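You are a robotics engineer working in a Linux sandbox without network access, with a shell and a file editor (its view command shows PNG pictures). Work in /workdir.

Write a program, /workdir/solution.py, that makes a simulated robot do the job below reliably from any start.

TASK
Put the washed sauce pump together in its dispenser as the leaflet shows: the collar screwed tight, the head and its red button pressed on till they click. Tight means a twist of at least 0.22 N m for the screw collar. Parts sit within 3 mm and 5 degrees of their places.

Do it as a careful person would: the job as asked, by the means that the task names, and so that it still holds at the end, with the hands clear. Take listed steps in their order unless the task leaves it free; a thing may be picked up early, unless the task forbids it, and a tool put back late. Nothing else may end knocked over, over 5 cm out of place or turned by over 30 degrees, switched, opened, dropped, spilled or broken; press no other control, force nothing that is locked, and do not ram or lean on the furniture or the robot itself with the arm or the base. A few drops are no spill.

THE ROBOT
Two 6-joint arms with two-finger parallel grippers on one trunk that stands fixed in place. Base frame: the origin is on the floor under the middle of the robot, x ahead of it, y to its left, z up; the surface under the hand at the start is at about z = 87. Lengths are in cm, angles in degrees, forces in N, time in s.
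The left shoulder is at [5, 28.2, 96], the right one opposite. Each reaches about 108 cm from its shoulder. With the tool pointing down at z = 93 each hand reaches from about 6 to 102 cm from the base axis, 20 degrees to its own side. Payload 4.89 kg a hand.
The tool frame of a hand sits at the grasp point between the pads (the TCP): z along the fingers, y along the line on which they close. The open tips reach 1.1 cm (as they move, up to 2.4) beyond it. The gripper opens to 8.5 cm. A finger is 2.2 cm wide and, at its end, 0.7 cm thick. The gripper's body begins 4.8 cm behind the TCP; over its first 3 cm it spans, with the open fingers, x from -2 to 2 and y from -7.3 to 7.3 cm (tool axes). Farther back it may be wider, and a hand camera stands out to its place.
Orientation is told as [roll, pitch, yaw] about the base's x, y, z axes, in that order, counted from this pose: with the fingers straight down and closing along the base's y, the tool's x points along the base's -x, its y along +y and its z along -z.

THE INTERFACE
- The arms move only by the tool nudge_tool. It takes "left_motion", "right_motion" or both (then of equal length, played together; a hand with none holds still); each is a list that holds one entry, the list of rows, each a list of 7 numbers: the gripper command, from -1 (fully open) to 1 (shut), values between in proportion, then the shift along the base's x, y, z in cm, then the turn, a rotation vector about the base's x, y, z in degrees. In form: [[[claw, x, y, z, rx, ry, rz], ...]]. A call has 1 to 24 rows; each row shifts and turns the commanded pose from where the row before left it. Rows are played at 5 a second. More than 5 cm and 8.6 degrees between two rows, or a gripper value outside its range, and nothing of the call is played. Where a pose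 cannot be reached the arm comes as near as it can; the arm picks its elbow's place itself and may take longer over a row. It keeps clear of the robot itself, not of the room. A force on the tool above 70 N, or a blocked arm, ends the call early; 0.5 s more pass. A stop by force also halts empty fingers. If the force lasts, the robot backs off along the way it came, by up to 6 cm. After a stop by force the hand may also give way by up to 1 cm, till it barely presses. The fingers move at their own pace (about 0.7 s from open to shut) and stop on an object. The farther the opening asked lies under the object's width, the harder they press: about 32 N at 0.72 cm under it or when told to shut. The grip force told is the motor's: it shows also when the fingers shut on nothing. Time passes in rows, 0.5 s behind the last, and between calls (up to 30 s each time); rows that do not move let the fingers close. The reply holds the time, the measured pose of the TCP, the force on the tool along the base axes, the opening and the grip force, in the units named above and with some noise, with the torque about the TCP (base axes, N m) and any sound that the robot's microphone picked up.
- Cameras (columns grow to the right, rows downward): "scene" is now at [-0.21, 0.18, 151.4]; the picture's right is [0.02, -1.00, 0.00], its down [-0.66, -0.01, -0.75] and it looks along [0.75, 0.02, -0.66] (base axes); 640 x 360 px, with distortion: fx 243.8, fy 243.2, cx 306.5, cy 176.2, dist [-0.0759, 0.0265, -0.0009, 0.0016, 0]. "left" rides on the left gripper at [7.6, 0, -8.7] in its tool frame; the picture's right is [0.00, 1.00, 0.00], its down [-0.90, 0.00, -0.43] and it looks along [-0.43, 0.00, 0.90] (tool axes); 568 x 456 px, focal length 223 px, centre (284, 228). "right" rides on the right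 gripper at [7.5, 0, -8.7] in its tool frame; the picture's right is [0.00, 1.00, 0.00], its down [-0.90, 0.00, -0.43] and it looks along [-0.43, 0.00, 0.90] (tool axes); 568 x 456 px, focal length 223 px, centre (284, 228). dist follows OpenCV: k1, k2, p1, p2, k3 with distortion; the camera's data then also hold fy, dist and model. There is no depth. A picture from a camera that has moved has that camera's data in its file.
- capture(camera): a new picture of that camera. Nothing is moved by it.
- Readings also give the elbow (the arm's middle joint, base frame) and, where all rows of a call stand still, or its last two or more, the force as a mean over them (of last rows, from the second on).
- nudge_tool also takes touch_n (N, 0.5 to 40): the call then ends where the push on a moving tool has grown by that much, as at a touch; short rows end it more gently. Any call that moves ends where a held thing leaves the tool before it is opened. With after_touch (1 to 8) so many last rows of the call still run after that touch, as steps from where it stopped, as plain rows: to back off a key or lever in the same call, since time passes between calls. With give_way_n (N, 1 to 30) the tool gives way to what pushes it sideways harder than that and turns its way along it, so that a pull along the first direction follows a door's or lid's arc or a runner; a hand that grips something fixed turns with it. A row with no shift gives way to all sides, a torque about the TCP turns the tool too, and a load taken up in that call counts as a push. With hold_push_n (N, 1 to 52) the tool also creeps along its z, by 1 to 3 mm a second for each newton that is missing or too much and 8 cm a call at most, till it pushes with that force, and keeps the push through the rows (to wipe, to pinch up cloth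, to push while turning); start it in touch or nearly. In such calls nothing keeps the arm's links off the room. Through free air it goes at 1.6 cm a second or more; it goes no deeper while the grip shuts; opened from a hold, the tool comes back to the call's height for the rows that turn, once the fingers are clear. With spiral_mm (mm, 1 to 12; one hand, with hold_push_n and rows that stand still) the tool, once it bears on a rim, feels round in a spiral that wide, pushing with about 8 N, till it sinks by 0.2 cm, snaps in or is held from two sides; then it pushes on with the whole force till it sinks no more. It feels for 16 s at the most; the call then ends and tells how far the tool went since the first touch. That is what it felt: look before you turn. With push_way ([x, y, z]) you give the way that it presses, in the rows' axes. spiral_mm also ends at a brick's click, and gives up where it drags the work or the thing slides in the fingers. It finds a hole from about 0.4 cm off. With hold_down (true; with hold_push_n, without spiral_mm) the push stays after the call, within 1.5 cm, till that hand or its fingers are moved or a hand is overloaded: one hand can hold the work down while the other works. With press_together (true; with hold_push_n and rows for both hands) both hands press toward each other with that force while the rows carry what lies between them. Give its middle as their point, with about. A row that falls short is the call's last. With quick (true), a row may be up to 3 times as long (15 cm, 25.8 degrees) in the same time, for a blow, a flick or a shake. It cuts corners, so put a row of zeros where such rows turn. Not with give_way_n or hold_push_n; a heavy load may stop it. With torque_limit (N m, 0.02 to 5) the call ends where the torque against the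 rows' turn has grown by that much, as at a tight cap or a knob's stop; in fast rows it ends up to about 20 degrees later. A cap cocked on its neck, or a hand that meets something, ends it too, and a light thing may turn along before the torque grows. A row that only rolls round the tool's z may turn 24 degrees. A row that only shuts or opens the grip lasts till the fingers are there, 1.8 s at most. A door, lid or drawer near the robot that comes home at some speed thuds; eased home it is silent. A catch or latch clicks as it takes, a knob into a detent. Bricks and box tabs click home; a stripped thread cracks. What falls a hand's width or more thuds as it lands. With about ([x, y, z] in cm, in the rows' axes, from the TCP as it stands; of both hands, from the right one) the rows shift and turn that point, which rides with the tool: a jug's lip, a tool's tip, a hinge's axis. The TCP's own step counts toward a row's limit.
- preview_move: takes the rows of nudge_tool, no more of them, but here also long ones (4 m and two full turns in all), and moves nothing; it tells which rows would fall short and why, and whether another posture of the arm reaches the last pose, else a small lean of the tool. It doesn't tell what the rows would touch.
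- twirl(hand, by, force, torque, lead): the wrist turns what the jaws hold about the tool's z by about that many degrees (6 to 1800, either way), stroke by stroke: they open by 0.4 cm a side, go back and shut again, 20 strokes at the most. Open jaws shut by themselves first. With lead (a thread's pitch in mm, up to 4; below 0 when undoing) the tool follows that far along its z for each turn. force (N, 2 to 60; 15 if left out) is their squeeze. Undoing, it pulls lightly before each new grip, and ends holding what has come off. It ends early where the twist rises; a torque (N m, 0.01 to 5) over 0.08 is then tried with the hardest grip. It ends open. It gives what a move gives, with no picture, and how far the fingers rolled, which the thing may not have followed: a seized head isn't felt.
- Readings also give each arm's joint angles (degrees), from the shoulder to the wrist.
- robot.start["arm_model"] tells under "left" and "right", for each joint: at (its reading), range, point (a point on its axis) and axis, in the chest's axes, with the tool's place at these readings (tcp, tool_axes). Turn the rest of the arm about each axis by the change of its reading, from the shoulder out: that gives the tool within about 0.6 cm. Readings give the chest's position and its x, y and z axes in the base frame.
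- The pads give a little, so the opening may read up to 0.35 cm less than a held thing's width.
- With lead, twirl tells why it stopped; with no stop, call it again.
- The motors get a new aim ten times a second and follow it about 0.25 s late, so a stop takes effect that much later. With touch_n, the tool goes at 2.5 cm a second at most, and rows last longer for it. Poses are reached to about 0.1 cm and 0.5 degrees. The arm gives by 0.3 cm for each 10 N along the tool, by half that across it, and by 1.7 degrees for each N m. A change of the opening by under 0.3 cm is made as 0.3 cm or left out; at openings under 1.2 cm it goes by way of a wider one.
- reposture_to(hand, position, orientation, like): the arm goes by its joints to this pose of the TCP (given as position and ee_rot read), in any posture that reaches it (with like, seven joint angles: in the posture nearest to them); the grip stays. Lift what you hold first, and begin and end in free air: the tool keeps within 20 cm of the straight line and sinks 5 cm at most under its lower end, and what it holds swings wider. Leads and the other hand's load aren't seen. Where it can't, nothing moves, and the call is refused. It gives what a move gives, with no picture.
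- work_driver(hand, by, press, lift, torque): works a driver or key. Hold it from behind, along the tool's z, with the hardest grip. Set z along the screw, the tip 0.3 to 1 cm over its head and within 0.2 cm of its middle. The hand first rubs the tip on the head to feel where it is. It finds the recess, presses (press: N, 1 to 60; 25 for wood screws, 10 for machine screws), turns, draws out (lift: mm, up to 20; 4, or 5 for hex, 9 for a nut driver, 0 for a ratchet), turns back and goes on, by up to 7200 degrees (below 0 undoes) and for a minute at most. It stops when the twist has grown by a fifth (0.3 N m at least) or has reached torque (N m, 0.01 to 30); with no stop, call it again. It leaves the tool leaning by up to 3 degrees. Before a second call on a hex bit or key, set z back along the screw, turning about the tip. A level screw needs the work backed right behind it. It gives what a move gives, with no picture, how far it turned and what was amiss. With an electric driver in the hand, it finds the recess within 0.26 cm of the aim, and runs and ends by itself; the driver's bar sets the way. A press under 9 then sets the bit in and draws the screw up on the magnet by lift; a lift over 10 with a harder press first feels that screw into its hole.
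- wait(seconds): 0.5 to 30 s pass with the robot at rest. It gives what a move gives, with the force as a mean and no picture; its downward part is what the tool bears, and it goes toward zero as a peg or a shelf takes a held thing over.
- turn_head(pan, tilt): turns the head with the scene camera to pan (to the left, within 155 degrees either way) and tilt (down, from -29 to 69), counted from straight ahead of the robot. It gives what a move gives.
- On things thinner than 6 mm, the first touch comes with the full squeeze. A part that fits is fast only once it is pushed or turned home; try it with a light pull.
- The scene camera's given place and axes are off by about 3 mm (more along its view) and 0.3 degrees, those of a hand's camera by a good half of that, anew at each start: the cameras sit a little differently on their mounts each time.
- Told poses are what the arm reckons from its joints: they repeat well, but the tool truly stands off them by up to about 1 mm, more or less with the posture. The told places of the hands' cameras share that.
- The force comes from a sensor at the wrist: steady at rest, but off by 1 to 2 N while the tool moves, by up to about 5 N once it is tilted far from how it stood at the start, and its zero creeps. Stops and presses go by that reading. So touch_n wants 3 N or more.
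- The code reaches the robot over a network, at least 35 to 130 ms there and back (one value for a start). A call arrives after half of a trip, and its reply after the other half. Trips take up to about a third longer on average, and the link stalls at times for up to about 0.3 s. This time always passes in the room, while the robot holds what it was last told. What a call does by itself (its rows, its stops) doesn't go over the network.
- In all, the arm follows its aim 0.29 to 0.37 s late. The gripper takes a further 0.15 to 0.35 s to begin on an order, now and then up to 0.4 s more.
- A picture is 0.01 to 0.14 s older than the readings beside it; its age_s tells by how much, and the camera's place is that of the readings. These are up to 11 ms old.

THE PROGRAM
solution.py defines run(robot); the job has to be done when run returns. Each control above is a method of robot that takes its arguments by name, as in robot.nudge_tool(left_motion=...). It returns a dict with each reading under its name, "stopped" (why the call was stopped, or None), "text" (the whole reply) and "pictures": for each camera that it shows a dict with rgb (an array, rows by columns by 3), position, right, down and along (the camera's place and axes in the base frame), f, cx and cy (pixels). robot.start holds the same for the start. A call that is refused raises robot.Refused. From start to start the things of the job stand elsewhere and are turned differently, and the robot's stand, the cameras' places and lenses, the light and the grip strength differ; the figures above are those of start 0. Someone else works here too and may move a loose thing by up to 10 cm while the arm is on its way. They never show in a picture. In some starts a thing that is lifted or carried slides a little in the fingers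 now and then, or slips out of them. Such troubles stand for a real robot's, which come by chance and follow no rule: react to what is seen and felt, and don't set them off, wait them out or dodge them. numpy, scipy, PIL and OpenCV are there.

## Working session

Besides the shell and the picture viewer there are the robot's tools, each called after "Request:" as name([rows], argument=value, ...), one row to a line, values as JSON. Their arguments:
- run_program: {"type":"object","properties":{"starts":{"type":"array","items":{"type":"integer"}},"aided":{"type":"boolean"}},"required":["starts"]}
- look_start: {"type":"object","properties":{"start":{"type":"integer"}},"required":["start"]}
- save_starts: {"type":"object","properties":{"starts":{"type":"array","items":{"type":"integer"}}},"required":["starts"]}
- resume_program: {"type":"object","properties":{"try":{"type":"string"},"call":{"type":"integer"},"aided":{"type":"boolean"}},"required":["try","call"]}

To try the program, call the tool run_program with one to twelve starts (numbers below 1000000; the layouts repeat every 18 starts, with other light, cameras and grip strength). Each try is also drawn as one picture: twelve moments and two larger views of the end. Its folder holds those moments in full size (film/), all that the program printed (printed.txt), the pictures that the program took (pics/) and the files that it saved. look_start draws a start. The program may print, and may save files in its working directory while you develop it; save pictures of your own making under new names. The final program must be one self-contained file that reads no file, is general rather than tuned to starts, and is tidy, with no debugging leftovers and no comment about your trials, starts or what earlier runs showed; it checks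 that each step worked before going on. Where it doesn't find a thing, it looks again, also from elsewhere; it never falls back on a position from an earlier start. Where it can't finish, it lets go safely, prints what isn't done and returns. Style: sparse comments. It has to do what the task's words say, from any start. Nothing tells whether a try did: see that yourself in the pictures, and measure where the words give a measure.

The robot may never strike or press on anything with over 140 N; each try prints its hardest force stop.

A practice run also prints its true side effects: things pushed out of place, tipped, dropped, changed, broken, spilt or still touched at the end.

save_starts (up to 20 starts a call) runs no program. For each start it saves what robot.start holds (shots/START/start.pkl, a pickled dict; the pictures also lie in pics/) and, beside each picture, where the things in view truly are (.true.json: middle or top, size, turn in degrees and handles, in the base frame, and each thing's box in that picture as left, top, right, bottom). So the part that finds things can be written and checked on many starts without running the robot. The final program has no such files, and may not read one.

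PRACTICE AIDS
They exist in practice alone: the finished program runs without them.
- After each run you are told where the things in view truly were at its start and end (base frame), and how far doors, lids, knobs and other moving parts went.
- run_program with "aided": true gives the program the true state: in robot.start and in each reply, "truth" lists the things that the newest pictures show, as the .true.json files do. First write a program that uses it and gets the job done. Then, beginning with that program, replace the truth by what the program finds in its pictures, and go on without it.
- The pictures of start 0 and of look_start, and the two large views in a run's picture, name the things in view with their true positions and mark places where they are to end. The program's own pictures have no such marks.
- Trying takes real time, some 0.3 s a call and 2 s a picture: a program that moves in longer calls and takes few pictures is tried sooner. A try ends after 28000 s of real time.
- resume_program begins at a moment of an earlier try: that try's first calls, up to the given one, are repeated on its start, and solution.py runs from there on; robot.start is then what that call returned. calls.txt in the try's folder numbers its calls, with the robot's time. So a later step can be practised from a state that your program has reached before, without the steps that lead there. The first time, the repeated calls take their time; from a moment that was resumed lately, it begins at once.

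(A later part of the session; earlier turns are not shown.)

```bash
cd /workdir && ls && wc -l src/*.py && cat build.sh dev.sh && cat src/g_job.py
```

```text
__pycache__
build.sh
cal.py
cal2.py
dev.sh
ds.py
e1.py
e2.py
e3.py
e4.py
ed.py
exp_common.py
hough.py
lg.py
lib0.py
lib1.py
mk_loads.py
mk_search.py
mont.py
pics
rect.py
res.py
runs
shots
sl.sh
solution.py
src
start0
t1.py
t10.py
t11.py
t12.py
t13.py
t14.py
t15.py
t16.py
t17.py
t18.py
t19.py
t19b.py
t2.py
t20.py
t21.py
t3.py
t4.py
t5.py
t6.py
t7.py
t8.py
t9.py
tab.py
tab2.py
tab3.py
tab4.py
tab5.py
v
vt.py
   232 src/a_geometry.py
    50 src/b_parts.py
   267 src/c_vision.py
   165 src/d_motion.py
   215 src/e_scene.py
   116 src/f_plan.py
   534 src/g_job.py
     7 src/x_cfg.py
    71 src/x_collect.py
   162 src/x_dev.py
    65 src/x_fault.py
    22 src/x_probe.py
    14 src/x_res.py
    20 src/x_room.py
    19 src/x_truth.py
  1959 total
#!/bin/bash
cd /workdir/src; cat "$@" > ../solution.py; python3 -m py_compile ../solution.py
#!/bin/bash
cd /workdir; ./build.sh a_geometry.py b_parts.py c_vision.py d_motion.py e_scene.py f_plan.py g_job.py x_truth.py x_dev.py "$@"


# ---------------------------------------------------------------- the job

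@dataclass(frozen=True)
class Seat:
    """Heights of a part's bottom over the dispenser's foot."""
    height: float  # where it is let go
    entry: float  # where it first meets the pump
    fall: float  # how far above its height the fingers may have to let it go
    leeway: float  # how far above its height it may come to a stop and still be on its way home


SEATS = {'gasket': Seat(10.8, 11.2, 0.3, 0.25), 'barrel': Seat(3.2, 11.6, 3.0, 1.2), 'ball': Seat(12.75, 13.0, 0.7, 0.4),
         'spring': Seat(10.0, 13.0, 1.6, 1.2), 'plunger': Seat(10.0, 13.0, 0.1, 1.2), 'bush': Seat(12.2, 19.4, 0.5, 0.45),
         'collar': Seat(10.85, 15.3, 0.5, 0.5), 'ring': Seat(14.45, 19.4, 1.5, 1.2), 'head': Seat(18.15, 19.4, 0.1, 1.15),
         'button': Seat(20.55, 21.25, 0.1, 0.45)}
COLLAR_TRAVEL, PITCH = 0.9, 0.3
TIGHT = 0.3  # N m
HOVER = 2.5
PECKS = np.concatenate([[0 * Z], 0.22 * heading(np.array([0, 180, 60, 240, 120, 300])), 0.45 * heading(np.arange(20, 360, 45))])


class Job:
    def __init__(self, robot):
        self.robot = robot
        self.hands = [Hand(robot, 'left'), Hand(robot, 'right')]
        self.scene = Scene()
        self.parked = set()
        self.witness = None  # the hand whose camera last measured the pump
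        self.grip = None  # how the carried part is held
        self.spout = None
        self.pressed = set()  # the parts that have clicked or had the full push
        self.troubled = False
        self.tried = []  # where the fingers have reached for a part

    # -- getting about

    def look(self, hand):
        return View(self.robot.capture(camera=hand.side)['pictures'][hand.side], hand)

    def travel(self, hand, pose):
        stopped = hand.follow(hand.route(pose, self.scene.things()), rest=1)
        if stopped or norm(hand.pose.p - pose.p) > 1:
            raise Trouble(stopped or 'the arm fell short')

    def park(self, hand):
        if hand not in self.parked:
            self.travel(hand, hand.rolled(np.array([38.0, hand.sign * 48, COUNTER + 33]), -Z, 0))
            self.parked.add(hand)

    def go(self, hand, pose):
        self.park(self.hands[hand is self.hands[0]])
        self.parked.discard(hand)
        self.travel(hand, pose)

    def first_free(self, hand, poses):
        """The first of some poses that the arm reaches with room to spare, or None."""
        poses = Pose.row(poses)
        good = np.flatnonzero((hand.slack(poses) > 0.5) & (hand.gaps(poses, self.scene.things()) > 2))
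        return poses[good[0]] if len(good) else None

    def circle(self, hand, station, rolls=(-115, 0, 115)):
        """Pictures from round a place of the TCP, or from as near to it as the arm gets."""
        offsets = np.array(sorted(itertools.product(range(-15, 7, 3), range(-12, 13, 3), (0, 3, 6)), key=norm))
        views = []
        if not hand.load:
            hand.opening = OPEN
        for roll in sorted(rolls, reverse=bool(hand.roll(hand.pose) > 0)):
            pose = self.first_free(hand, [hand.rolled(station + offset, -Z, roll) for offset in offsets])
            if pose:
                self.go(hand, pose)
                views.append(self.look(hand))
        return views

    def nearest_hand(self, point):
        return max(self.hands, key=lambda hand: min(hand.slack(hand.rolled(point, -Z, 0)), 6) + 0.1 * hand.sign * point[1])

    # -- finding things

    def find_board(self):
        views = [View(self.robot.start['pictures'][hand.side], hand) for hand in self.hands]
        for x in (48, 38, 58):
            if self.scene.find_board(views):
                return
            for hand in self.hands:
                hand.slide(hand.rolled(np.array([x, hand.sign * 18, COUNTER + 33]), turn(Y, -12) @ -Z, 0), 12, rest=1)
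            views = [self.look(hand) for hand in self.hands]
        raise Trouble('the parts board is not to be seen')

    def survey(self, ahead):
        """Pictures from both hands of a broad strip of the work place, and that strip's middle."""
        views = []
        for hand in sorted(self.hands, key=lambda hand: hand in self.parked):
            for aside in (27, 8):
                views += self.circle(hand, self.scene.board.pose @ [ahead, hand.sign * aside, 23])
        return views, self.scene.board.pose @ [ahead - 1.5, 0, 0]

    def track(self, name, hand=None):
        """Measures a loose part from near by; tells whether it is there."""
        part = self.scene.loose[name]
        station = np.array([*part.middle[:2], max(part.top + 6, part.middle[2] + 10)])
        return self.scene.track(name, self.circle(hand or self.nearest_hand(station), station))

    def search(self, name):
        """Looks for a part round where it was last, then all over the counter."""
        scene = self.scene
        if name in scene.clues:
            station = np.array([*scene.clues[name][:2], COUNTER + 24])
            if scene.search(name, self.circle(self.nearest_hand(station), station), station, (14, 14)) and self.track(name):
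                return
        for ahead in (3, -12, -27):
            if scene.search(name, *self.survey(ahead)) and self.track(name):
                return
        scene.misses.clear()
        raise Trouble('it is not to be seen')

    def inspect(self, hand):
        """Looks at the pump from all round."""
        top = max(part.top for part in self.scene.pump())
        views = self.circle(hand, np.array([*self.scene.dispenser.pose.p[:2], max(top + 5, COUNTER + 21)]))
        self.scene.track_dispenser(views)
        self.witness = hand
        return views

    def look_down_bore(self, hand):
        tools = [hand.rolled(self.scene.dispenser.pose.p + 18 * Z, -Z, roll) for roll in range(-135, 136, 15)]
        tools = [tool.shifted(-7.6 * tool.x) for tool in tools]
        pose = self.first_free(hand, sorted(tools, key=lambda tool: abs(hand.roll(tool) - hand.roll(hand.pose))))
        if not pose:
            raise Trouble('the camera does not get over the bore')
        self.go(hand, pose)
        return self.look(hand)

    def find_label(self):
        """Which way the dispenser's label faces, from pictures that show each of its ends from the front."""
        hand, views = self.witness, []
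        for asides in ((-65, -22, 22, 65), (110, 45, 0, -45, -110)):
            for aside in asides:
                side = Pose(self.scene.dispenser.pose.p, turn(Z, bearing(self.scene.board.pose.x) + aside))
                pose = self.first_free(hand, [side @ Pose([-out, 0, up], DOWN) for up in (15, 18, 21, 24) for out in (13, 15, 11)])
                if pose:
                    hand.opening = OPEN
                    self.go(hand, pose)
                    views.append(self.look(hand))
            label = self.scene.label_bearing(views)
            if label is not None:
                return label
        raise Trouble("the dispenser's label is not to be seen")

    # -- planning

    def seat(self, name):
        return Pose(self.scene.dispenser.pose.p + SEATS[name].height * Z, turn(Z, self.spout if name == 'head' else 0))

    def onto_pump(self, name, things):
        seat = SEATS[name]
        goals = self.seat(name) @ (SPINS[:1] if name == 'head' else SPINS)
        lifts = np.arange(0, seat.fall + 0.01, 0.05)

        def destination(hand, grip, hold, limit):
            widths = grip.width, grip.width + RELEASE
            if (180 - hold.tilt) / 30 >= limit:
                return np.inf, None
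            tools = (goals[0] @ hold).shifted(lifts[:, None] * Z)
            tight = np.flatnonzero(np.minimum(*[hand.room(tools, self.scene.pump(), width)[0] for width in widths]) < 0.075)
            if len(tight) and tight[-1] == len(lifts) - 1:
                return np.inf, None
            lift = lifts[tight[-1] + 1] if len(tight) else 0
            ends = goals.shifted(lift * Z)
            costs = strain(hand, ends @ hold, widths, things, (seat.entry + HOVER - seat.height - lift) * Z, limit)
            return costs.min() + 0.3 * lift + (180 - hold.tilt) / 150, ends[costs.argmin()]
        return destination

    def onto_counter(self, name, things, upright):
        """A free spot in front of the board, with the part standing or lying on its side."""
        shape, spot = SHAPES[name], self.scene.free_spot(name)

        def destination(hand, grip, hold, limit):
            R = np.eye(3) if upright else max((turn(hold.y, side) for side in (90, -90)), key=lambda R: -(R @ hold.z)[2])
            if angle_between(R @ hold.z, -Z) / 30 >= min(limit, 2.1):
                return np.inf, None
            rest = Pose(-R @ shape.middle * [1, 1, 0] - (shape.skin @ R.T)[:, 2].min() * Z, R)
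            for lift in (0, 0.3):
                ends = Pose(spot + lift * Z) @ SPINS @ rest
                tools = ends @ hold
                costs = strain(hand, tools, (grip.width, grip.width + RELEASE), things, -STANDOFF * tools.z, limit)
                if np.isfinite(costs.min()):
                    break
            return costs.min() + 2 * lift, ends[costs.argmin()]
        return destination

    def plan(self, name, first=None):
        """The best grasp that brings the part onto the pump; failing that, one that brings it where it is easier to take."""
        part = self.scene.loose[name]
        things = self.scene.things(part)
        twins = [part]
        if name in TWO_ENDED and part.pose.tilt > 25:
            twins.append(Thing(part.shape, part.pose.turned(turn(part.pose.x, 180), part.middle)))
        first = first or self.nearest_hand(part.middle + 5 * Z)
        for final, destination in ((True, self.onto_pump(name, things)), (False, self.onto_counter(name, things, True)),
                                   (False, self.onto_counter(name, things, False))):
            best, limit = None, 7.5
            for hand, twin in itertools.product(sorted(self.hands, key=lambda hand: hand is not first), twins):
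                change = 0.5 * (hand is not first and best is not None)
                plan = plan_grasp(hand, name, twin, things, destination, limit - change, self.tried)
                if plan:
                    best, limit, plan.final, self.scene.loose[name] = plan, plan.cost, final, twin
            if best:
                return best
        return None

    # -- handling

    def close_in(self, name):
        """Measures a part from near by and brings the open fingers over it."""
        scene = self.scene
        if name not in scene.loose:
            self.search(name)
        plan = self.plan(name)
        hand = plan.hand if plan else self.nearest_hand(scene.loose[name].middle + 5 * Z)
        if hand is not self.witness:
            self.inspect(hand)
        if not self.track(name, hand):
            raise Trouble('it is no longer where it was seen')
        plan = self.plan(name, hand)
        if not plan:
            raise Trouble('no grasp reaches it')
        hand, part = plan.hand, scene.loose[name]
        hand.opening = plan.opening
        self.go(hand, (part.pose @ plan.hold).backed(STANDOFF))
        if match(part, [self.look(hand)], scene.screens(part)) < 0.4 * enough(name):
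            scene.lose(name, part.middle)
            raise Trouble('it is no longer where it was seen')
        return plan

    def pick_up(self, name, plan):
        hand, grip, part = plan.hand, plan.grip, self.scene.loose[name]
        tool = part.pose @ plan.hold
        self.tried.append(tool)
        if grip.offset:
            stopped = hand.slide(tool.backed(0.7), 2, touch_n=4) or hand.slide(tool.backed(-0.2), 0.3, touch_n=3)
        else:
            stopped = hand.slide(tool, 1.5, touch_n=4)
        if stopped and norm(hand.pose.p - tool.p) > 0.3:
            raise Trouble('the fingers met something on the way down')
        hand.grip(grip.width - grip.squeeze)
        if not hand.holding or abs(hand.width - grip.width + 0.1) > 0.4:
            self.scene.misses.append(part.middle)
            raise Trouble('the fingers did not close on it')
        load = Thing(part.shape, hand.pose.inverse() @ part.pose)
        load.pose = load.pose.shifted((plan.hold.local(part.shape.middle) - load.middle) * Y)
        if name == 'ball':
            load.pose = load.pose.turned(DOWN @ load.pose.R.T, load.middle)
        hand.load, self.grip = load, grip
        self.scene.lose(name, part.middle)
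        if hand.slide(hand.pose.shifted(4 * Z), 4):
            raise Trouble('it does not lift')

    def see_load(self, hand, name):
        """Measures how the part sits in the fingers, where it may have slid."""
        view, fits = self.look(hand), []
        for shift in (0 * Z, -0.45 * Z, -0.9 * Z, 0.35 * view.camera.y, -0.35 * view.camera.y):
            part = Thing(hand.load.shape, hand.carried.pose.shifted(shift))
            spread = (0.15, 0.03, 0.25, 0.3, 3, 2) if fits else (0.08, 0.03, 0.08, 0.3, 1.5, 2)
            refine([part], [spread], [view], axes=hand.pose.R)
            fits.append((match(part, [view]) - (0.04 if fits else 0), part))
        score, part = max(fits, key=lambda fit: fit[0])
        if score > 0.6 * enough(name):
            hand.load.pose = hand.pose.inverse() @ part.pose
        return view

    def let_go(self, hand):
        hand.load = None
        hand.grip(hand.width + RELEASE)
        hand.slide(hand.pose.backed(STANDOFF))

    def set_down(self, hand, name):
        for upright in (True, False):
            cost, goal = self.onto_counter(name, self.scene.things(), upright)(hand, self.grip, hand.load.pose.inverse(), 9)
            if np.isfinite(cost):
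                break
        else:
            part = hand.carried
            goal = self.scene.rested(part.shape, part.pose.shifted(self.scene.free_spot(name) - part.middle))
        self.go(hand, (goal @ hand.load.pose.inverse()).shifted(4 * Z))
        self.see_load(hand, name)
        hand.slide((goal @ hand.load.pose.inverse()).shifted(-0.2 * Z), 1, touch_n=3)
        self.scene.loose[name] = hand.carried
        self.scene.clues.pop(name, None)
        self.let_go(hand)

    def line_up(self, hand, name):
        """Brings the held part over the pump; returns where it enters and where it is to be let go."""
        scene = self.scene
        for _ in range(2):
            cost, goal = self.onto_pump(name, scene.things())(hand, self.grip, hand.load.pose.inverse(), 9)
            if not np.isfinite(cost):
                raise Trouble('it sits badly in the fingers')
            entry = Pose(scene.dispenser.pose.p + SEATS[name].entry * Z, goal.R)
            if name == 'bush':
                entry = entry.shifted((scene.fitted['plunger'].pose @ [0, 0, 9.4] - entry.p) * [1, 1, 0])
            top = max(part.top for part in scene.pump())
            self.go(hand, entry.shifted((HOVER + max(top - entry.p[2], 0)) * Z) @ hand.load.pose.inverse())
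            view = self.see_load(hand, name)
            if match(scene.dispenser, [view], [*scene.fitted.values(), hand.carried]) > 0.12:
                return entry, goal
            self.inspect(hand)
        raise Trouble('the dispenser is not where it was seen')

    def put_on(self, hand, name):
        """Lowers the held part to its seat on the pump; where it catches on a rim, it is tried a little to each side."""
        for _ in range(2):
            entry, goal = self.line_up(hand, name)
            hold, depth = hand.load.pose.inverse(), entry.p[2] - goal.p[2]
            hand.slide(entry.shifted(max(0.6, -depth) * Z) @ hold, 3, rest=1)
            hand.slide(entry.shifted(max(0.5, -depth) * Z) @ hold, 1)
            if name == 'ball':
                return goal
            way = [(entry.shifted(-0.8 * Z), 0.5), (goal.shifted(0.6 * Z), 1.5)] if depth > 1.5 else []
            for aside, next_aside in zip(PECKS, np.roll(PECKS, -1, 0)):
                for pose, speed in [*way, (goal.shifted(-0.2 * Z), 0.4)]:
                    if pose.p[2] < hand.carried.pose.p[2] and hand.slide(pose.shifted(aside) @ hold, speed, touch_n=4):
                        break
                if hand.carried.pose.p[2] < goal.p[2] + SEATS[name].leeway:
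                    return goal
                hand.follow([hand.pose.shifted(0.5 * Z + share * (next_aside - aside)) for share in (0, 0, 1)], rest=1)
            hand.slide(hand.pose.shifted((entry.p[2] + HOVER - hand.carried.pose.p[2]) * Z), 3)
        raise Trouble('it does not go on')

    def press_held(self, hand, goal):
        """Pushes the held part on till it clicks or would slide in the fingers."""
        end, clicks = (goal @ hand.load.pose.inverse()).p[2], hand.clicks
        for _ in range(14):
            hand.play([(0, 0, -0.1, 0, 0, 0)] * 2)
            if hand.clicks > clicks or hand.force[2] > 34 or hand.pose.p[2] < end - 0.1:
                break
        hand.play([(0, 0, max(hand.force[2] - 2, 0) / 90, 0, 0, 0)] * 3)

    # -- checking

    def sits(self, name, height=0.0, above=0.3):
        """Whether the part is seen at a height over its seat. If it is seen askew on the pump, it counts as loose."""
        scene = self.scene
        if name in ('ball', 'spring'):
            return scene.bore_holds(name, self.look_down_bore(self.witness))
        part = scene.fitted[name] = Thing(SHAPES[name], self.seat(name).shifted(height * Z))
        views = self.inspect(self.witness)
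        del scene.fitted[name]
        seat, others, fits = self.seat(name).shifted(height * Z), scene.screens(), []
        for lift in np.arange(0, above + 0.3, 0.5):
            found = Thing(part.shape, seat.shifted(lift * Z))
            refine([found], [FREE], views, others)
            if name == 'head':
                find_spout(found, views, others)
            fits.append((match(found, views, others), found))
        score, found = max(fits, key=lambda fit: fit[0])
        if score < enough(name):
            return False
        off = found.pose.p - seat.p
        if -0.3 < off[2] < above and norm(off[:2]) < 0.4 and found.pose.tilt < 5:
            scene.fitted[name] = found
            return True
        scene.loose[name] = found
        scene.clues.pop(name, None)
        return False

    def still_sits(self, name, **where):
        """Whether a fitted part is seen in its seat; it stays counted as fitted."""
        part = self.scene.fitted[name]
        seated = self.sits(name, **where)
        if not seated:
            self.scene.fitted[name] = self.scene.loose.pop(name, part)
        return seated

    # -- the steps; each is repeated till it tells that its work is done

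    def locate(self, _):
        scene = self.scene
        self.find_board()
        views, middle = self.survey(3)
        scene.find_fixtures(views)
        scene.calibrate(views, self.hands)
        for name in SPOTS:
            scene.search(name, views, middle)
        scene.calibrate(views, self.hands)
        return True

    def fit(self, name):
        scene = self.scene
        if name == 'head' and self.spout is None:
            self.spout = self.find_label() + 90
        at_pump = name in scene.clues and norm((scene.clues[name] - scene.dispenser.pose.p)[:2]) < 4
        if at_pump and self.sits(name, above=SEATS[name].leeway if name in ('head', 'button') else 0.3):
            return True
        plan = self.close_in(name)
        hand = plan.hand
        self.pick_up(name, plan)
        if not plan.final:
            self.set_down(hand, name)
            return False
        clicks = hand.clicks
        goal = self.put_on(hand, name)
        if name in ('head', 'button'):
            self.press_held(hand, goal)
        if hand.clicks > clicks:
            self.pressed.add(name)
        scene.lose(name, goal.p)
        self.let_go(hand)
        return False

    def press(self, name):
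        """Presses with the finger tips, astride the head's stud or on the button's crown."""
        hand, part = self.witness, self.scene.fitted[name]
        if name in self.pressed and part.pose.p[2] < self.seat(name).p[2] + 0.25:
            return True
        hand.opening, top = {'head': (1.35, 2.42), 'button': (0.0, 1.4)}[name]
        tools = Pose(part.pose.p, turn(Z, bearing(part.pose.x))) @ SPINS[::12] @ Pose((top + tip_reach(hand.opening) + 1.5) * Z, DOWN)
        self.go(hand, tools[np.argmin(np.abs(hand.roll(tools)))])
        hand.slide(hand.pose.shifted(-1.8 * Z), 0.8, touch_n=4)
        hand.play([STILL] * 8, hold_push_n=34)
        self.pressed.add(name)
        hand.slide(hand.pose.backed(STANDOFF))
        if not self.still_sits(name):
            raise Trouble('it is not seen pressed home')
        return False

    def aim(self, name):
        """Turns the head on its stem till the spout points to the right of the label."""
        hand, head, grip = self.witness, self.scene.fitted[name], GRIPS[name][0]
        off = wrap(self.spout - bearing(head.pose.x))
        if abs(off) < 2.5:
            return True
        tools = Pose(head.pose.p, turn(Z, bearing(head.pose.x))) @ SPINS[::12] @ Pose((1.0 + tip_reach(grip.width)) * Z, DOWN)
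        tool = tools[np.argmin(np.abs(hand.roll(tools) + off / 2))]
        hand.opening = grip.width + 2
        self.go(hand, tool.backed(STANDOFF))
        hand.slide(tool, 2, touch_n=4)
        hand.grip(grip.width - 0.5)
        hand.slide(hand.pose.turned(turn(Z, off), hand.pose.p), rest=1)
        self.let_go(hand)
        self.still_sits(name)
        return False

    def check(self, name):
        if not self.still_sits(name):
            raise Trouble('it is not seen in its seat')
        self.spout = self.find_label() + 90
        return self.aim(name)

    def screw(self, name):
        """Turns the collar on in strokes till the twist rises, then tightens it in small steps.

        The push on it keeps the dispenser from turning along."""
        hand, grip = self.witness, GRIPS[name][0]
        station = hand.rolled(self.seat(name).p + (3.3 - COLLAR_TRAVEL + tip_reach(grip.width)) * Z, -Z, 130)

        def straddle():
            hand.opening = grip.width + 1.2
            self.go(hand, station.backed(5))
            hand.slide(station, 2.5, touch_n=6)
        straddle()
        twist = 0.0
        for _ in range(10):
            hand.grip(0)
            if abs(hand.width - grip.width) > 0.4:
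                raise Trouble('the fingers did not close on it')
            rest = hand.torque[2]
            if hand.play([(0, 0, 0, 0, 0, -8)] * 24, torque_limit=0.12, hold_push_n=10):
                for _ in range(20):
                    hand.play([(0, 0, 0, 0, 0, -1.5), STILL, STILL], hold_push_n=10)
                    twist = hand.torque[2] - rest
                    if twist > TIGHT + 0.06:
                        break
            if twist > TIGHT:
                break
            hand.grip(grip.width + 1.2)
            hand.play([(0, 0, 0, 0, 0, (hand.roll(station) - hand.roll(hand.pose)) / 10)] * 10)
            hand.slide(station)
        self.let_go(hand)
        if self.still_sits(name, height=-COLLAR_TRAVEL):
            return twist > TIGHT
        if twist > TIGHT:  # tight but not down: it is cocked, and has to come off its thread again
            straddle()
            hand.read(self.robot.twirl(hand=hand.side, by=-400, force=30, torque=1.0, lead=-10 * PITCH))
            self.let_go(hand)
        raise Trouble('it is not seen screwed down')

    def withdraw(self, _):
        for hand in self.hands:
            self.park(hand)
        return True

    def recover(self, name):
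        """Frees the hands after a trouble; a part that is still held is set down."""
        for hand in self.hands:
            if hand.load and hand.holding:
                self.set_down(hand, name)
            elif hand not in self.parked:
                if hand.load:
                    self.scene.lose(name, hand.pose.p)
                self.let_go(hand)

    def insist(self, step, name):
        """Repeats a step till it is done, or till the same trouble has stopped it too often."""
        troubles = []
        for _ in range(16):
            try:
                if self.troubled:
                    self.recover(name)
                self.troubled = False
                if step(name):
                    return True
            except (Trouble, self.robot.Refused) as trouble:
                print(f'{name}: {trouble}')
                self.troubled = True
                troubles.append(str(trouble))
                if troubles.count(troubles[-1]) > 4:
                    break
        return False

    def run(self):
        after = {'collar': [self.screw], 'head': [self.press, self.aim], 'button': [self.press]}
        steps = [(step, name) for name in SEATS for step in (self.fit, *after.get(name, []))]
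        steps = [(self.locate, 'parts'), *steps, (self.check, 'head')]
        while steps and self.insist(*steps[0]):
            del steps[0]
        if not self.insist(self.withdraw, steps[0][1] if steps else 'hands'):
            steps.append((self.withdraw, 'hands'))
        print('Not done: ' + ', '.join(f'{step.__name__} the {name}' for step, name in steps) if steps else 'Done.')


def run(robot):
    Job(robot).run()
```

```bash
cd /workdir && cat src/a_geometry.py src/b_parts.py src/c_vision.py
```

```text
"""Puts the sauce pump together in its dispenser. Lengths are in cm, angles in degrees, forces in N."""
import functools
import itertools
from dataclasses import dataclass

import cv2
import numpy as np
from scipy import ndimage
from scipy.spatial.transform import Rotation

X, Y, Z = np.eye(3)
DOWN = np.diag([-1.0, 1.0, -1.0])


class Trouble(Exception):
    """A step did not work out."""


# ---------------------------------------------------------------- geometry

def norm(v):
    return np.sqrt(np.sum(np.square(v), axis=-1))


def unit(v):
    return np.asarray(v) / np.maximum(norm(v), 1e-9)[..., None]


def dot(a, b):
    return np.sum(a * b, axis=-1)


def turn(axis, angle):
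    return cv2.Rodrigues(np.asarray(axis, float) * np.radians(angle))[0]


def turn_vector(matrix):
    return Rotation.from_matrix(matrix).as_rotvec(degrees=True)


def angle_between(a, b):
    return np.degrees(np.arccos(np.clip(dot(a, b), -1, 1)))


def swing(a, b):
    """The shortest turn that takes direction a to b."""
    axis = np.cross(a, b)
    if norm(axis) < 1e-6:
        axis = np.cross(a, X if abs(a[0]) < 0.9 else Y)
    return turn(unit(axis), angle_between(a, b))


def heading(angle):
    angle = np.radians(angle)
    return np.stack([np.cos(angle), np.sin(angle), 0 * angle], -1)


def bearing(v):
    return np.degrees(np.arctan2(v[..., 1], v[..., 0]))


def wrap(angle):
    return (angle + 180) % 360 - 180


def ramp(values, low, high):
    return np.clip((values - low) / (high - low), 0, 1)


class Pose:
    """A place and a turn, or a row of them."""

    def __init__(self, p=(0, 0, 0), R=np.eye(3)):
        rows = np.broadcast_shapes(np.shape(p)[:-1], np.shape(R)[:-2])
        self.p, self.R = np.broadcast_to(np.array(p, float), (*rows, 3)), np.broadcast_to(R, (*rows, 3, 3))
        self.x, self.y, self.z = self.R[..., 0], self.R[..., 1], self.R[..., 2]

    @staticmethod
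    def row(poses):
        return Pose([pose.p for pose in poses], np.array([pose.R for pose in poses]))

    def __getitem__(self, index):
        return Pose(self.p[index], self.R[index])

    def __matmul__(self, other):
        if isinstance(other, Pose):
            return Pose(self.p + (self.R @ other.p[..., None])[..., 0], self.R @ other.R)
        return np.asarray(other) @ self.R.swapaxes(-1, -2) + (self.p if self.p.ndim == 1 else self.p[:, None])

    def inverse(self):
        return Pose(-self.p @ self.R, self.R.T)

    def local(self, points):
        return (points - self.p) @ self.R

    def shifted(self, by):
        return Pose(self.p + by, self.R)

    def backed(self, by):
        return self.shifted(-by * self.z)

    def turned(self, R, about):
        return Pose(about + R @ (self.p - about), R @ self.R)

    @property
    def tilt(self):
        return angle_between(self.z, Z)


def lookup(image, x, y):
    """Bilinear samples of an image; beyond its border, the border's values."""
    count = x.size
    maps = np.zeros((2, -(-max(count, 1) // 256) * 256), np.float32)
    maps[0, :count], maps[1, :count] = x.ravel(), y.ravel()
    values = cv2.remap(image, maps[0].reshape(-1, 256), maps[1].reshape(-1, 256), cv2.INTER_LINEAR,
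                       borderMode=cv2.BORDER_REPLICATE)
    return values.reshape(-1, *image.shape[2:])[:count].reshape(x.shape + image.shape[2:])


class Lathe:
    """A solid of revolution about z, from its outline of (radius, height) corners, counter-clockwise.

    Its edge samples are rows of: point, normals of the two faces that meet there, and the tangent of a
    crease (zero on a smooth surface)."""
    CELL, MARGIN = 0.05, 5.0

    def __init__(self, outline, colour=None):
        self.colour = colour
        corners = np.array(outline, float)
        sides = np.roll(corners, -1, 0) - corners
        normals = unit(sides[:, ::-1] * [1, -1])
        real = corners[:, 0] + np.roll(corners[:, 0], -1) > 0
        self.low = corners[:, 1].min() - self.MARGIN
        r, z = np.meshgrid(np.arange(0, corners[:, 0].max() + self.MARGIN, self.CELL),
                           np.arange(self.low, corners[:, 1].max() + self.MARGIN, self.CELL))
        grid = np.dstack([r + 1e-6, z + 1e-6])
        distance, inside, samples = np.full(r.shape, np.inf), np.zeros(r.shape, bool), []
        for i in np.flatnonzero(real):
            corner, side, normal, before = corners[i], sides[i], normals[i], normals[i - 1]
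            offset = grid - corner
            share = np.clip(offset @ side / (side @ side), 0, 1)
            distance = np.minimum(distance, norm(offset - share[..., None] * side))
            if side[1]:
                share = offset[..., 1] / side[1]
                inside ^= (share >= 0) & (share < 1) & (offset[..., 0] < share * side[0])
            if corner[0] > 0:
                count = int(np.clip(24 * corner[0], 20, 72))
                samples.append(self.circle(corner, before, normal, count, 0, normal @ before < 0.9))
            if abs(normal[0]) > 0.2:
                count = int(np.ceil(norm(side) / 0.3))
                samples += [self.circle(corner + side * (k + 0.5) / count, normal, normal, 40, 4.5, False)
                            for k in range(count)]
        self.field = np.where(inside, -distance, distance).astype(np.float32)
        self.samples = np.concatenate(samples)

    @staticmethod
    def circle(corner, first, second, count, spread, crease):
        def spun(rz, angles):
            return np.stack([rz[0] * np.cos(angles), rz[0] * np.sin(angles), np.full(count, rz[1])], -1)
        angles, spread = np.arange(count) * 2 * np.pi / count, np.radians(spread)
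        return np.stack([spun(corner, angles), spun(first, angles - spread), spun(second, angles + spread),
                         spun((float(crease), 0), angles + np.pi / 2)], 1)

    def distance(self, points):
        r, z = np.hypot(points[..., 0], points[..., 1]) / self.CELL, (points[..., 2] - self.low) / self.CELL
        rows, columns = self.field.shape
        beyond = np.maximum(np.maximum(r - columns, z - rows), np.maximum(-z, 0))
        return lookup(self.field, r, z) + self.CELL * beyond


class Block:
    """A box between two corners, with edge samples round its top and bottom."""

    def __init__(self, low, high, colour=None, bevel=(0, 0, 0)):
        self.colour = colour
        self.middle, self.half = np.add(low, high) / 2, np.subtract(high, low) / 2
        self.samples = np.array([
            [self.middle + (out + face + along * share) * (self.half - bevel), face, out, along]
            for face in (Z, -Z) for out, along in ((X, Y), (-X, Y), (Y, X), (-Y, X))
            for share in np.linspace(-0.96, 0.96, int(2 * along @ self.half))])

    def distance(self, points):
        over = np.abs(points - self.middle) - self.half
        return norm(np.maximum(over, 0)) + np.minimum(over.max(-1), 0)


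class Shape:
    """Solids, each at its pose in the shape's frame."""

    def __init__(self, *pieces):
        self.pieces = [piece if isinstance(piece, tuple) else (piece, Pose()) for piece in pieces]
        self.samples = np.concatenate([solid.samples @ pose.R.T + np.outer([1, 0, 0, 0], pose.p)
                                       for solid, pose in self.pieces])
        self.colours = np.concatenate([[solid.colour or ''] * len(solid.samples) for solid, _ in self.pieces])
        points = self.samples[:, 0]
        self.height = points[:, 2].max()
        self.middle = (points.min(0) + points.max(0)) / 2
        self.radius = norm(points - self.middle).max()
        self.skin = points[np.unique(np.round(points / 0.7), axis=0, return_index=True)[1]]

    def distance(self, points):
        return np.min([solid.distance(pose.local(points)) for solid, pose in self.pieces], 0)

    def joined(self, other, at):
        return Shape(*self.pieces, *[(solid, at @ pose) for solid, pose in other.pieces])


@dataclass
class Thing:
    shape: Shape
    pose: Pose

    @property
    def middle(self):
        return self.pose @ self.shape.middle

    @property
    def top(self):
        return (self.pose @ self.shape.skin)[:, 2].max()

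    def distance(self, points):
        return self.shape.distance(self.pose.local(points))


def clearance(things, points, radii=0.0):
    """How far each of some balls stays off the things and the counter."""
    gaps = points[..., 2] - COUNTER
    for thing in things:
        near = norm(points - thing.middle) - radii < thing.shape.radius + 3
        if near.any():
            gaps[near] = np.minimum(gaps[near], thing.distance(points[near]))
    return gaps - radii


# ---------------------------------------------------------------- the things of the job

COUNTER = 87.0
BOARD_TOP = COUNTER + 0.8


def tube(inner, outer, low, high, colour=None):
    return Lathe([(inner, low), (outer, low), (outer, high), (inner, high)], colour)


def rod(start, end, radius, colour):
    way = np.subtract(end, start)
    return tube(0, radius, 0, norm(way), colour), Pose(start, swing(Z, unit(way)))


def arc(radius, height, middle, first, last, count):
    angles = np.radians(np.linspace(first, last, count))
    return list(zip(np.round(radius * np.cos(angles), 6), middle + height * np.sin(angles)))


DISPENSER = Shape(Lathe([(0, 0), (5.8, 0), (5.8, 0.6), (5.3, 0.9), (5.3, 8.8), (4.9, 9.5), (2.25, 9.9), (2.2, 11.2), (1.74, 11.2),
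                         (1.74, 9.0), (4.9, 8.6), (4.9, 0.5), (0, 0.5)]))
LABEL_SPAN = 87
SHAPES = {
    'gasket': Shape(Lathe([(1.45, 0), (1.65, 0), (1.65, 0.4), (2.2, 0.4), (2.2, 0.8), (1.45, 0.8)], 'green')),
    'barrel': Shape(Lathe([(0, 0), (1.2, 0), (1.4, 0.3), (1.4, 8.4), (2.22, 8.4), (2.22, 8.8), (1.65, 8.8), (1.65, 9.8),
                           (1.25, 9.8), (1.08, 9.4), (1.08, 0.5), (0, 0.5)], 'white')),
    'ball': Shape(Lathe(arc(0.8, 0.8, 0.8, -90, 90, 13), 'steel')),
    'spring': Shape(tube(0, 1.05, 0, 4.5, 'steel')),
    'plunger': Shape(tube(0, 1.05, 0, 1.3, 'blue'), Lathe([(0, 1.3), (0.6, 1.3), (0.6, 9.2), (0.45, 9.4), (0, 9.4)])),
    'bush': Shape(Lathe([(0.65, 0), (1.0, 0), (1.0, 0.8), (1.6, 0.8), (1.6, 1.8), (0.65, 1.8)], 'orange')),
    'collar': Shape(Lathe([(2.35, 0), (2.75, 0), (2.75, 4.5), (0.74, 4.5), (0.74, 4.1), (2.35, 4.1)], 'black')),
    'ring': Shape(tube(0.67, 1.25, 0, 1.2, 'yellow')),
    'head': Shape(Lathe([(0.65, 0), (1.7, 0), (1.7, 2.42), (0.5, 2.42), (0.5, 3.1), (0, 3.1), (0, 1.25), (0.65, 1.25)], 'white'),
                  rod((1.5, 0, 1.75), (5.9, 0, 1.75), 0.48, 'white'), rod((5.9, 0, 1.8), (6.5, 0, 0.45), 0.5, 'white')),
    'button': Shape(Lathe([(0.55, 0), (1.48, 0), (1.5, 1.1), (1.1, 1.25), (0.6, 1.36), (0, 1.4), (0, 0.7), (0.55, 0.7)], 'red')),
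}
BOARD = Shape(Block((-9, -29, -0.8), (15, 29, 0), 'teal', bevel=(0.03, 0.03, 0.15)))
SOCKETS = [Shape((tube(inner, outer, 0, height), Pose([x, y, 0]))) for x, y, inner, outer, height in (
    (9, 16, 1.45, 1.85, 2.4), (9, 24, 1.1, 1.52, 1.2), (0.5, 24, 0.5, 0.92, 0.8), (0.5, 16, 1.7, 2.1, 0.85),
    (9, -14, 1.15, 1.55, 1.6), (0.5, -11, 1.12, 1.52, 0.9), (9, -20.5, 0, 0.45, 1.2))]
SHEET = Shape((Block((0, -21, -0.1), (30, 21, 0)), Pose(R=turn(Y, -62))))
LEAFLET = Shape((Block((0, -21, -9), (30, 21, 0)), Pose(R=turn(Y, -62))))
# Bottles, shelves and plates, from the board.
KEEP_OUT = [Shape((Block((-5.6, -3, -1), (5.6, 3, 26.4)), Pose([24, -35, 0], turn(Z, -30)))),
            Shape(Block((25, -22, -1), (34, -12, 5))), Shape(Block((33, -32, -1), (42, -22, 24))),
            Shape(Block((12, -80, 58.5), (50, -23, 70))), Shape(Block((18.5, -23, 59.5), (50, 80, 70))),
            Shape(Block((19.5, 29, 29), (50, 70, 43))), Shape(Block((-12, 47, -1), (40, 75, 6)))]


# ---------------------------------------------------------------- seeing

RAY_STEPS = np.concatenate([np.geomspace(0.12, 1.7, 14), np.arange(2, 7, 0.3), np.geomspace(7, 17, 8)])
HUES = {'red': (358, 14, 0.5), 'orange': (29, 10, 0.6), 'yellow': (48, 9, 0.55), 'green': (135, 25, 0.5),
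        'teal': (196, 12, 0.3), 'blue': (218, 14, 0.55)}


class View:
    """A picture from a hand's camera."""

    def __init__(self, picture, hand):
        self.hand, self.tool, self.width = hand, hand.pose, hand.width
        self.told = Pose(picture['position'], np.array([picture['right'], picture['down'], picture['along']]).T)
        self.focal, self.centre = picture['f'], np.array([picture['cx'], picture['cy']]) - 0.5
        image = cv2.GaussianBlur(picture['rgb'].astype(np.float32) / 255, (0, 0), 0.6)
        pixels = image[::4, ::4].reshape(-1, 3)
        high = pixels.max(1)
        grey = pixels[(high > 0.25) & (high < 0.95) & (pixels.min(1) > 0.75 * high)]
        cast = np.median(grey / grey.mean(1, keepdims=True), 0) if len(grey) > 200 else np.ones(3)
        self.image = (image / cast).astype(np.float32)
        self.free = self.beside_gripper()
        self.masks = {}

    @property
    def camera(self):
        return self.told @ self.hand.mount

    def project(self, points):
        local = self.camera.local(points)
        return self.centre + self.focal * local[..., :2] / np.maximum(local[..., 2:], 0.5)

    def beside_gripper(self):
        free = np.zeros(self.image.shape[:2], np.uint8)
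        free[2:370, 2:-2] = 1
        balls = gripper_balls(self.width)
        for side in (-1, 1):
            own = balls[side * balls[:, 1] > 0]
            for group in (own[own[:, 3] == 0], own[own[:, 3] > 0]):
                points = group[:, None, :3] + (group[:, None, 3:] + 0.12) * np.concatenate([np.eye(3), -np.eye(3)])
                pixels = self.project(self.tool @ points.reshape(-1, 3))
                cv2.fillConvexPoly(free, cv2.convexHull(np.round(pixels).astype(np.int32)), 0)
        return free.astype(np.float32)

    def sample(self, image, pixels):
        return lookup(image, pixels[..., 0], pixels[..., 1])

    def sees(self, points, things=(), anywhere=False):
        """Whether points are in sight; with anywhere, only the things count and not the gripper or the picture's frame."""
        local = self.tool.local(points)
        gripped = (np.abs(local[..., 1]) < self.width / 2 + 0.05) & (norm(local) < 6) & (local[..., 2] > -3)
        seen = anywhere | gripped | (self.sample(self.free, self.project(points)) > 0.99)
        rays = unit(self.camera.p - points)
        for thing in things:
            offset = thing.middle - points
            near = seen & (norm(offset - np.maximum(dot(offset, rays), 0)[..., None] * rays) < thing.shape.radius)
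            if near.any():
                seen[near] = thing.distance(points[near][:, None] + rays[near][:, None] * RAY_STEPS[:, None]).min(1) > -0.03
        return seen

    def mask(self, colour):
        """How much each pixel looks like a colour, from 0 to 1."""
        if colour not in self.masks:
            hue, chroma, value = cv2.split(cv2.cvtColor(self.image, cv2.COLOR_RGB2HSV))
            if colour in HUES:
                middle, span, least = HUES[colour]
                mask = (ramp(np.abs(wrap(hue - middle)), span + 4, span - 2) * ramp(chroma, least - 0.15, least + 0.05)
                        * ramp(value, 0.06, 0.14))
            elif colour == 'white':
                mask = ramp(chroma, 0.3, 0.15) * ramp(value, 0.2, 0.4)
            elif colour == 'black':
                mask = ramp(chroma * value, 0.09, 0.05) * ramp(value, 0.44, 0.28)
            else:
                mask = self.steel()
            self.masks[colour] = mask.astype(np.float32)
        return self.masks[colour]

    def median(self, size, shrink=1):
        small = (np.clip(self.image[::shrink, ::shrink], 0, 1) * 255).astype(np.uint8)
        return cv2.resize(cv2.medianBlur(small, size), self.image.shape[1::-1]).astype(np.float32) / 255

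    def steel(self):
        """Bare steel is grey and glints finely, or is a grey island in the board's blue."""
        def morph(image, operation, size):
            return cv2.morphologyEx(image, operation, cv2.getStructuringElement(cv2.MORPH_ELLIPSE, (size, size)))
        smooth = cv2.GaussianBlur(self.image, (0, 0), 0.7)
        blue = (smooth[..., 2] - smooth[..., 0]) / (smooth.max(2) + 0.03)
        local = self.median(9).mean(2)
        glints = ramp(np.abs(self.image.mean(2) - local) / (local + 0.25), 0.035, 0.09) * ramp(np.abs(blue), 0.36, 0.22)
        speckle = np.sqrt(np.abs(cv2.cornerMinEigenVal(self.image.mean(2), 5))) / (local + 0.25)
        glints *= ramp(speckle, 0.012, 0.03)
        around = cv2.resize(morph(morph(blue[::2, ::2], cv2.MORPH_OPEN, 3), cv2.MORPH_CLOSE, 27), blue.shape[::-1])
        island = ramp(np.minimum(around, 0.4) - np.abs(blue), 0.06, 0.2)
        mask = morph(morph(np.maximum(glints, island), cv2.MORPH_CLOSE, 7), cv2.MORPH_OPEN, 5)
        return cv2.GaussianBlur(mask, (0, 0), 1)

    def evidence(self, colour):
        """Where a small thing of this colour may be."""
        if colour not in ('white', 'black'):
            return self.mask(colour)
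        if 'standing out' not in self.masks:
            self.masks['standing out'] = ramp(norm(self.image - self.median(33, 3)), 0.05, 0.16)
        return self.mask(colour) * self.masks['standing out']

    def beside(self, things):
        """The pixels that show neither the gripper nor these things."""
        free = self.free.copy()
        for thing in things:
            for solid, pose in thing.shape.pieces:
                points = thing.pose @ pose @ solid.samples[:, 0]
                points = points[self.camera.local(points)[:, 2] > 2]
                if len(points):
                    hull = cv2.convexHull(np.round(self.project(points)).astype(np.int32))
                    cv2.polylines(cv2.fillConvexPoly(free, hull, 0), [hull], True, 0, 4)
        return free


class Edges:
    """The edges that a thing shows in a view: points and outward normals in its own frame."""

    def __init__(self, thing, view, others=(), most=400, anywhere=False):
        shape = thing.shape
        points, first, second, tangents = shape.samples.transpose(1, 0, 2)
        rays = thing.pose.local(view.camera.p) - points
        facing, crease = dot(first, rays) > 0, tangents.any(1)
        rim = facing != (dot(second, rays) > 0)
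        chosen = np.flatnonzero(rim | (crease & facing))
        chosen = chosen[::1 + len(chosen) // most]
        outward = unit(first + second)[chosen]
        seen = view.sees(thing.pose @ (points[chosen] + 0.03 * outward), [thing, *others], anywhere)
        chosen, outward = chosen[seen], outward[seen]
        rays = unit(rays[chosen])
        normals = np.where(crease[chosen, None], np.cross(tangents[chosen], rays), outward - rays * dot(outward, rays)[:, None])
        self.points, self.colours = points[chosen], shape.colours[chosen]
        self.normals = unit(normals * np.sign(dot(normals, outward))[:, None])
        behind = (self.points + 0.12 * self.normals)[:, None] - rays[:, None] * RAY_STEPS[:31, None]
        self.outer = rim[chosen] & (shape.distance(behind) > 0).all(1)
        self.view, self.image = view, view.image
        if 'steel' in shape.colours:
            self.image = 0.2 * view.mask('steel')[..., None]
            self.points, self.colours, self.normals, self.outer = (
                values[self.outer] for values in (self.points, self.colours, self.normals, self.outer))

    def placed(self, pose):
        """The points, their pixels, the edges' normals in the picture and how a shift moves the edges, in pixels."""
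        points, camera = pose @ self.points, self.view.camera
        pixels = self.view.project(points)
        normals = self.normals @ pose.R.T
        flat = (normals @ camera.R)[:, :2]
        gain = self.view.focal / np.maximum(norm(flat) * ((points - camera.p) @ camera.z), 0.1)
        return points, pixels, unit(flat), normals * gain[:, None]

    def strength(self, pixels, normals, offsets):
        """The contrast across the edges at offsets from them, and how well the colours there suit."""
        view, across = self.view, normals[:, None]
        along = across[..., ::-1] * [1, -1]
        at = pixels[..., None, :] + offsets[:, None] * across
        corners = [view.sample(self.image, at + 0.7 * (a * across + b * along)) for a in (1, -1) for b in (1, -1)]
        step = norm(corners[0] + corners[1] - corners[2] - corners[3]) / 2
        skew = norm(corners[0] - corners[1] + corners[2] - corners[3]) / 2
        suits = np.clip(1.2 - skew / (step + 0.005), 0, 1)
        for colour in set(self.colours) - {''}:
            own = self.colours == colour
            inside, outside = (view.sample(view.mask(colour), (at + side * across)[..., own, :, :]) for side in (-1.5, 1.5))
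            outer = self.outer[own, None]
            shut_out = np.where(outer, 1 - outside * (0.4 if colour in ('white', 'black') else 1), np.maximum(outside, 0.3))
            suits[..., own, :] *= 0.05 + 0.95 * inside * shut_out
        return step, suits

    def measure(self, pose, scale):
        """How far the picture's edges lie from the model's, with weights."""
        points, pixels, normals, gains = self.placed(pose)
        offsets = np.arange(-np.ceil(4 * scale) - 2, np.ceil(4 * scale) + 3) * 0.5
        step, suits = self.strength(pixels, normals, offsets)
        before, middle, after = step[:, :-2], step[:, 1:-1], step[:, 2:]
        peak = (middle >= before) & (middle > after)
        found = offsets[1:-1] + 0.25 * (before - after) / np.minimum(before - 2 * middle + after, -1e-6) * peak
        worth = peak * suits[:, 1:-1] * ramp(middle, 0.008, 0.06) * middle ** 0.2 * np.exp(-0.5 * (found / scale) ** 2)
        best = np.arange(len(points)), worth.argmax(1)
        return points, gains, found[best], worth[best] * np.where(self.outer, 1, 0.6)


FREE = (1, 1, 1, 20, 20, 20)
UPRIGHT = (1, 1, 0.003, 0.01, 0.01, 20)
LEVEL = (1, 1, 0.003, 0.01, 0.01, 0.01)


def refine(things, spreads, views, others=(), scales=(3, 2, 1.4, 1, 0.8, 0.8), hands=(), axes=np.eye(3)):
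    """Fits the things' poses, and the given hands' camera mounts, to the edges in the views.

    A spread tells how far a pose may be off: three lengths and three angles, along the axes."""
    spread = np.concatenate([*spreads, *[(0.2, 0.2, 0.2, 0.25, 0.25, 0.25)] * len(hands)])
    state = np.concatenate([np.zeros(6 * len(things)), *[(*hand.mount.p, *turn_vector(hand.mount.R)) for hand in hands]])

    def slopes_of(points, gains, centre, frame):
        return np.hstack([gains @ frame, np.radians(np.cross(points - centre, gains) @ frame)])
    for index, scale in enumerate(scales):
        if index % 2 == 0:
            edges = [(k, Edges(thing, view, [*others, *things[:k], *things[k + 1:]]))
                     for k, thing in enumerate(things) for view in views]
        system, pull = np.diag(spread ** -2.0), -state / spread ** 2
        for k, edge in edges:
            if len(edge.points) < 5:
                continue
            points, gains, misses, weights = edge.measure(things[k].pose, scale)
            slopes = np.zeros((len(points), len(state)))
            slopes[:, 6 * k:6 * k + 6] = slopes_of(points, gains, things[k].middle, axes)
            if edge.view.hand in hands:
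                camera, column = edge.view.camera, 6 * (len(things) + hands.index(edge.view.hand))
                slopes[:, column:column + 6] = -slopes_of(points, gains, camera.p, camera.R)
            weighted = slopes.T * weights * 4
            # Blur may swell or shrink a whole outline a little, which must not be taken for distance.
            swell = weighted @ edge.outer / (4 * weights @ edge.outer + 0.3 ** -2)
            weighted -= np.outer(swell, 4 * weights * edge.outer)
            system += weighted @ slopes
            pull += weighted @ misses
        change = np.linalg.solve(system, pull)
        state += change
        for thing, step in zip(things, change.reshape(-1, 6)):
            thing.pose = thing.pose.turned(turn(axes @ step[3:], 1), thing.middle).shifted(axes @ step[:3])
        for hand, total in zip(hands, state.reshape(-1, 6)[len(things):]):
            hand.mount = Pose(total[:3], turn(total[3:], 1))


def match(thing, views, others=(), scale=1.0):
    """How well the views show the thing's edges where they should be, from 0 to 1."""
    total, count = 0.0, 15.0
    for view in views:
        edge = Edges(thing, view, others)
        if len(edge.points):
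            total += np.minimum(1.5 * edge.measure(thing.pose, scale)[3], np.where(edge.outer, 1, 0.6)).sum()
            count += np.where(edge.outer, 1, 0.6).sum()
    return total / count


def sweep(thing, views, reach, step, yaws=(0,)):
    """The level shift and turn, on a grid, at which a thing's outline shows best, and how well."""
    grid = step * np.arange(-round(reach / step), round(reach / step) + 1)
    shifts = np.array([(x, y, 0) for x in grid for y in grid])
    scores = np.zeros((len(yaws), len(shifts)))
    for view in views:
        edge = Edges(thing, view, most=150, anywhere=True)
        for (score, yaw), colour in itertools.product(zip(scores, yaws), set(edge.colours[edge.outer])):
            own, pose = edge.outer & (edge.colours == colour), thing.pose.turned(turn(Z, yaw), thing.middle)
            points, normals = pose @ edge.points[own], edge.normals[own] @ pose.R.T
            inner, outer = (view.project(points + shifts[:, None] + side * step * normals) for side in (-0.7, 0.7))
            image = view.evidence(colour) if colour else view.image
            contrast = view.sample(image, inner) - view.sample(image, outer)
            if not colour:
                contrast = ramp(norm(contrast), 0, 0.15)
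            score += (contrast * view.sample(view.free, inner) * view.sample(view.free, outer)).sum(1) / edge.outer.sum()
    yaw, shift = np.unravel_index(scores.argmax(), scores.shape)
    return thing.pose.turned(turn(Z, yaws[yaw]), thing.middle).shifted(shifts[shift]), scores.max() / len(views)


def vote(colour, size, points, views, others):
    """Of a grid of points 0.25 cm apart, those where the views agree on a spot of this colour and radius."""
    total, seen = np.zeros((2, *points.shape[:2]), np.float32)
    for view in views:
        pixels, free = view.project(points), view.beside(others)
        total += view.sample(view.evidence(colour) * free, pixels)
        seen += view.sample(free, pixels)
    share = (total / (seen + 1)) ** 2
    spots = cv2.GaussianBlur(share, (0, 0), 2 * size) - 0.7 * cv2.GaussianBlur(share, (0, 0), 6 * size)
    peaks = (spots == ndimage.maximum_filter(spots, 9)) & (spots > 0.02)
    return list(zip(points[peaks], spots[peaks]))
```

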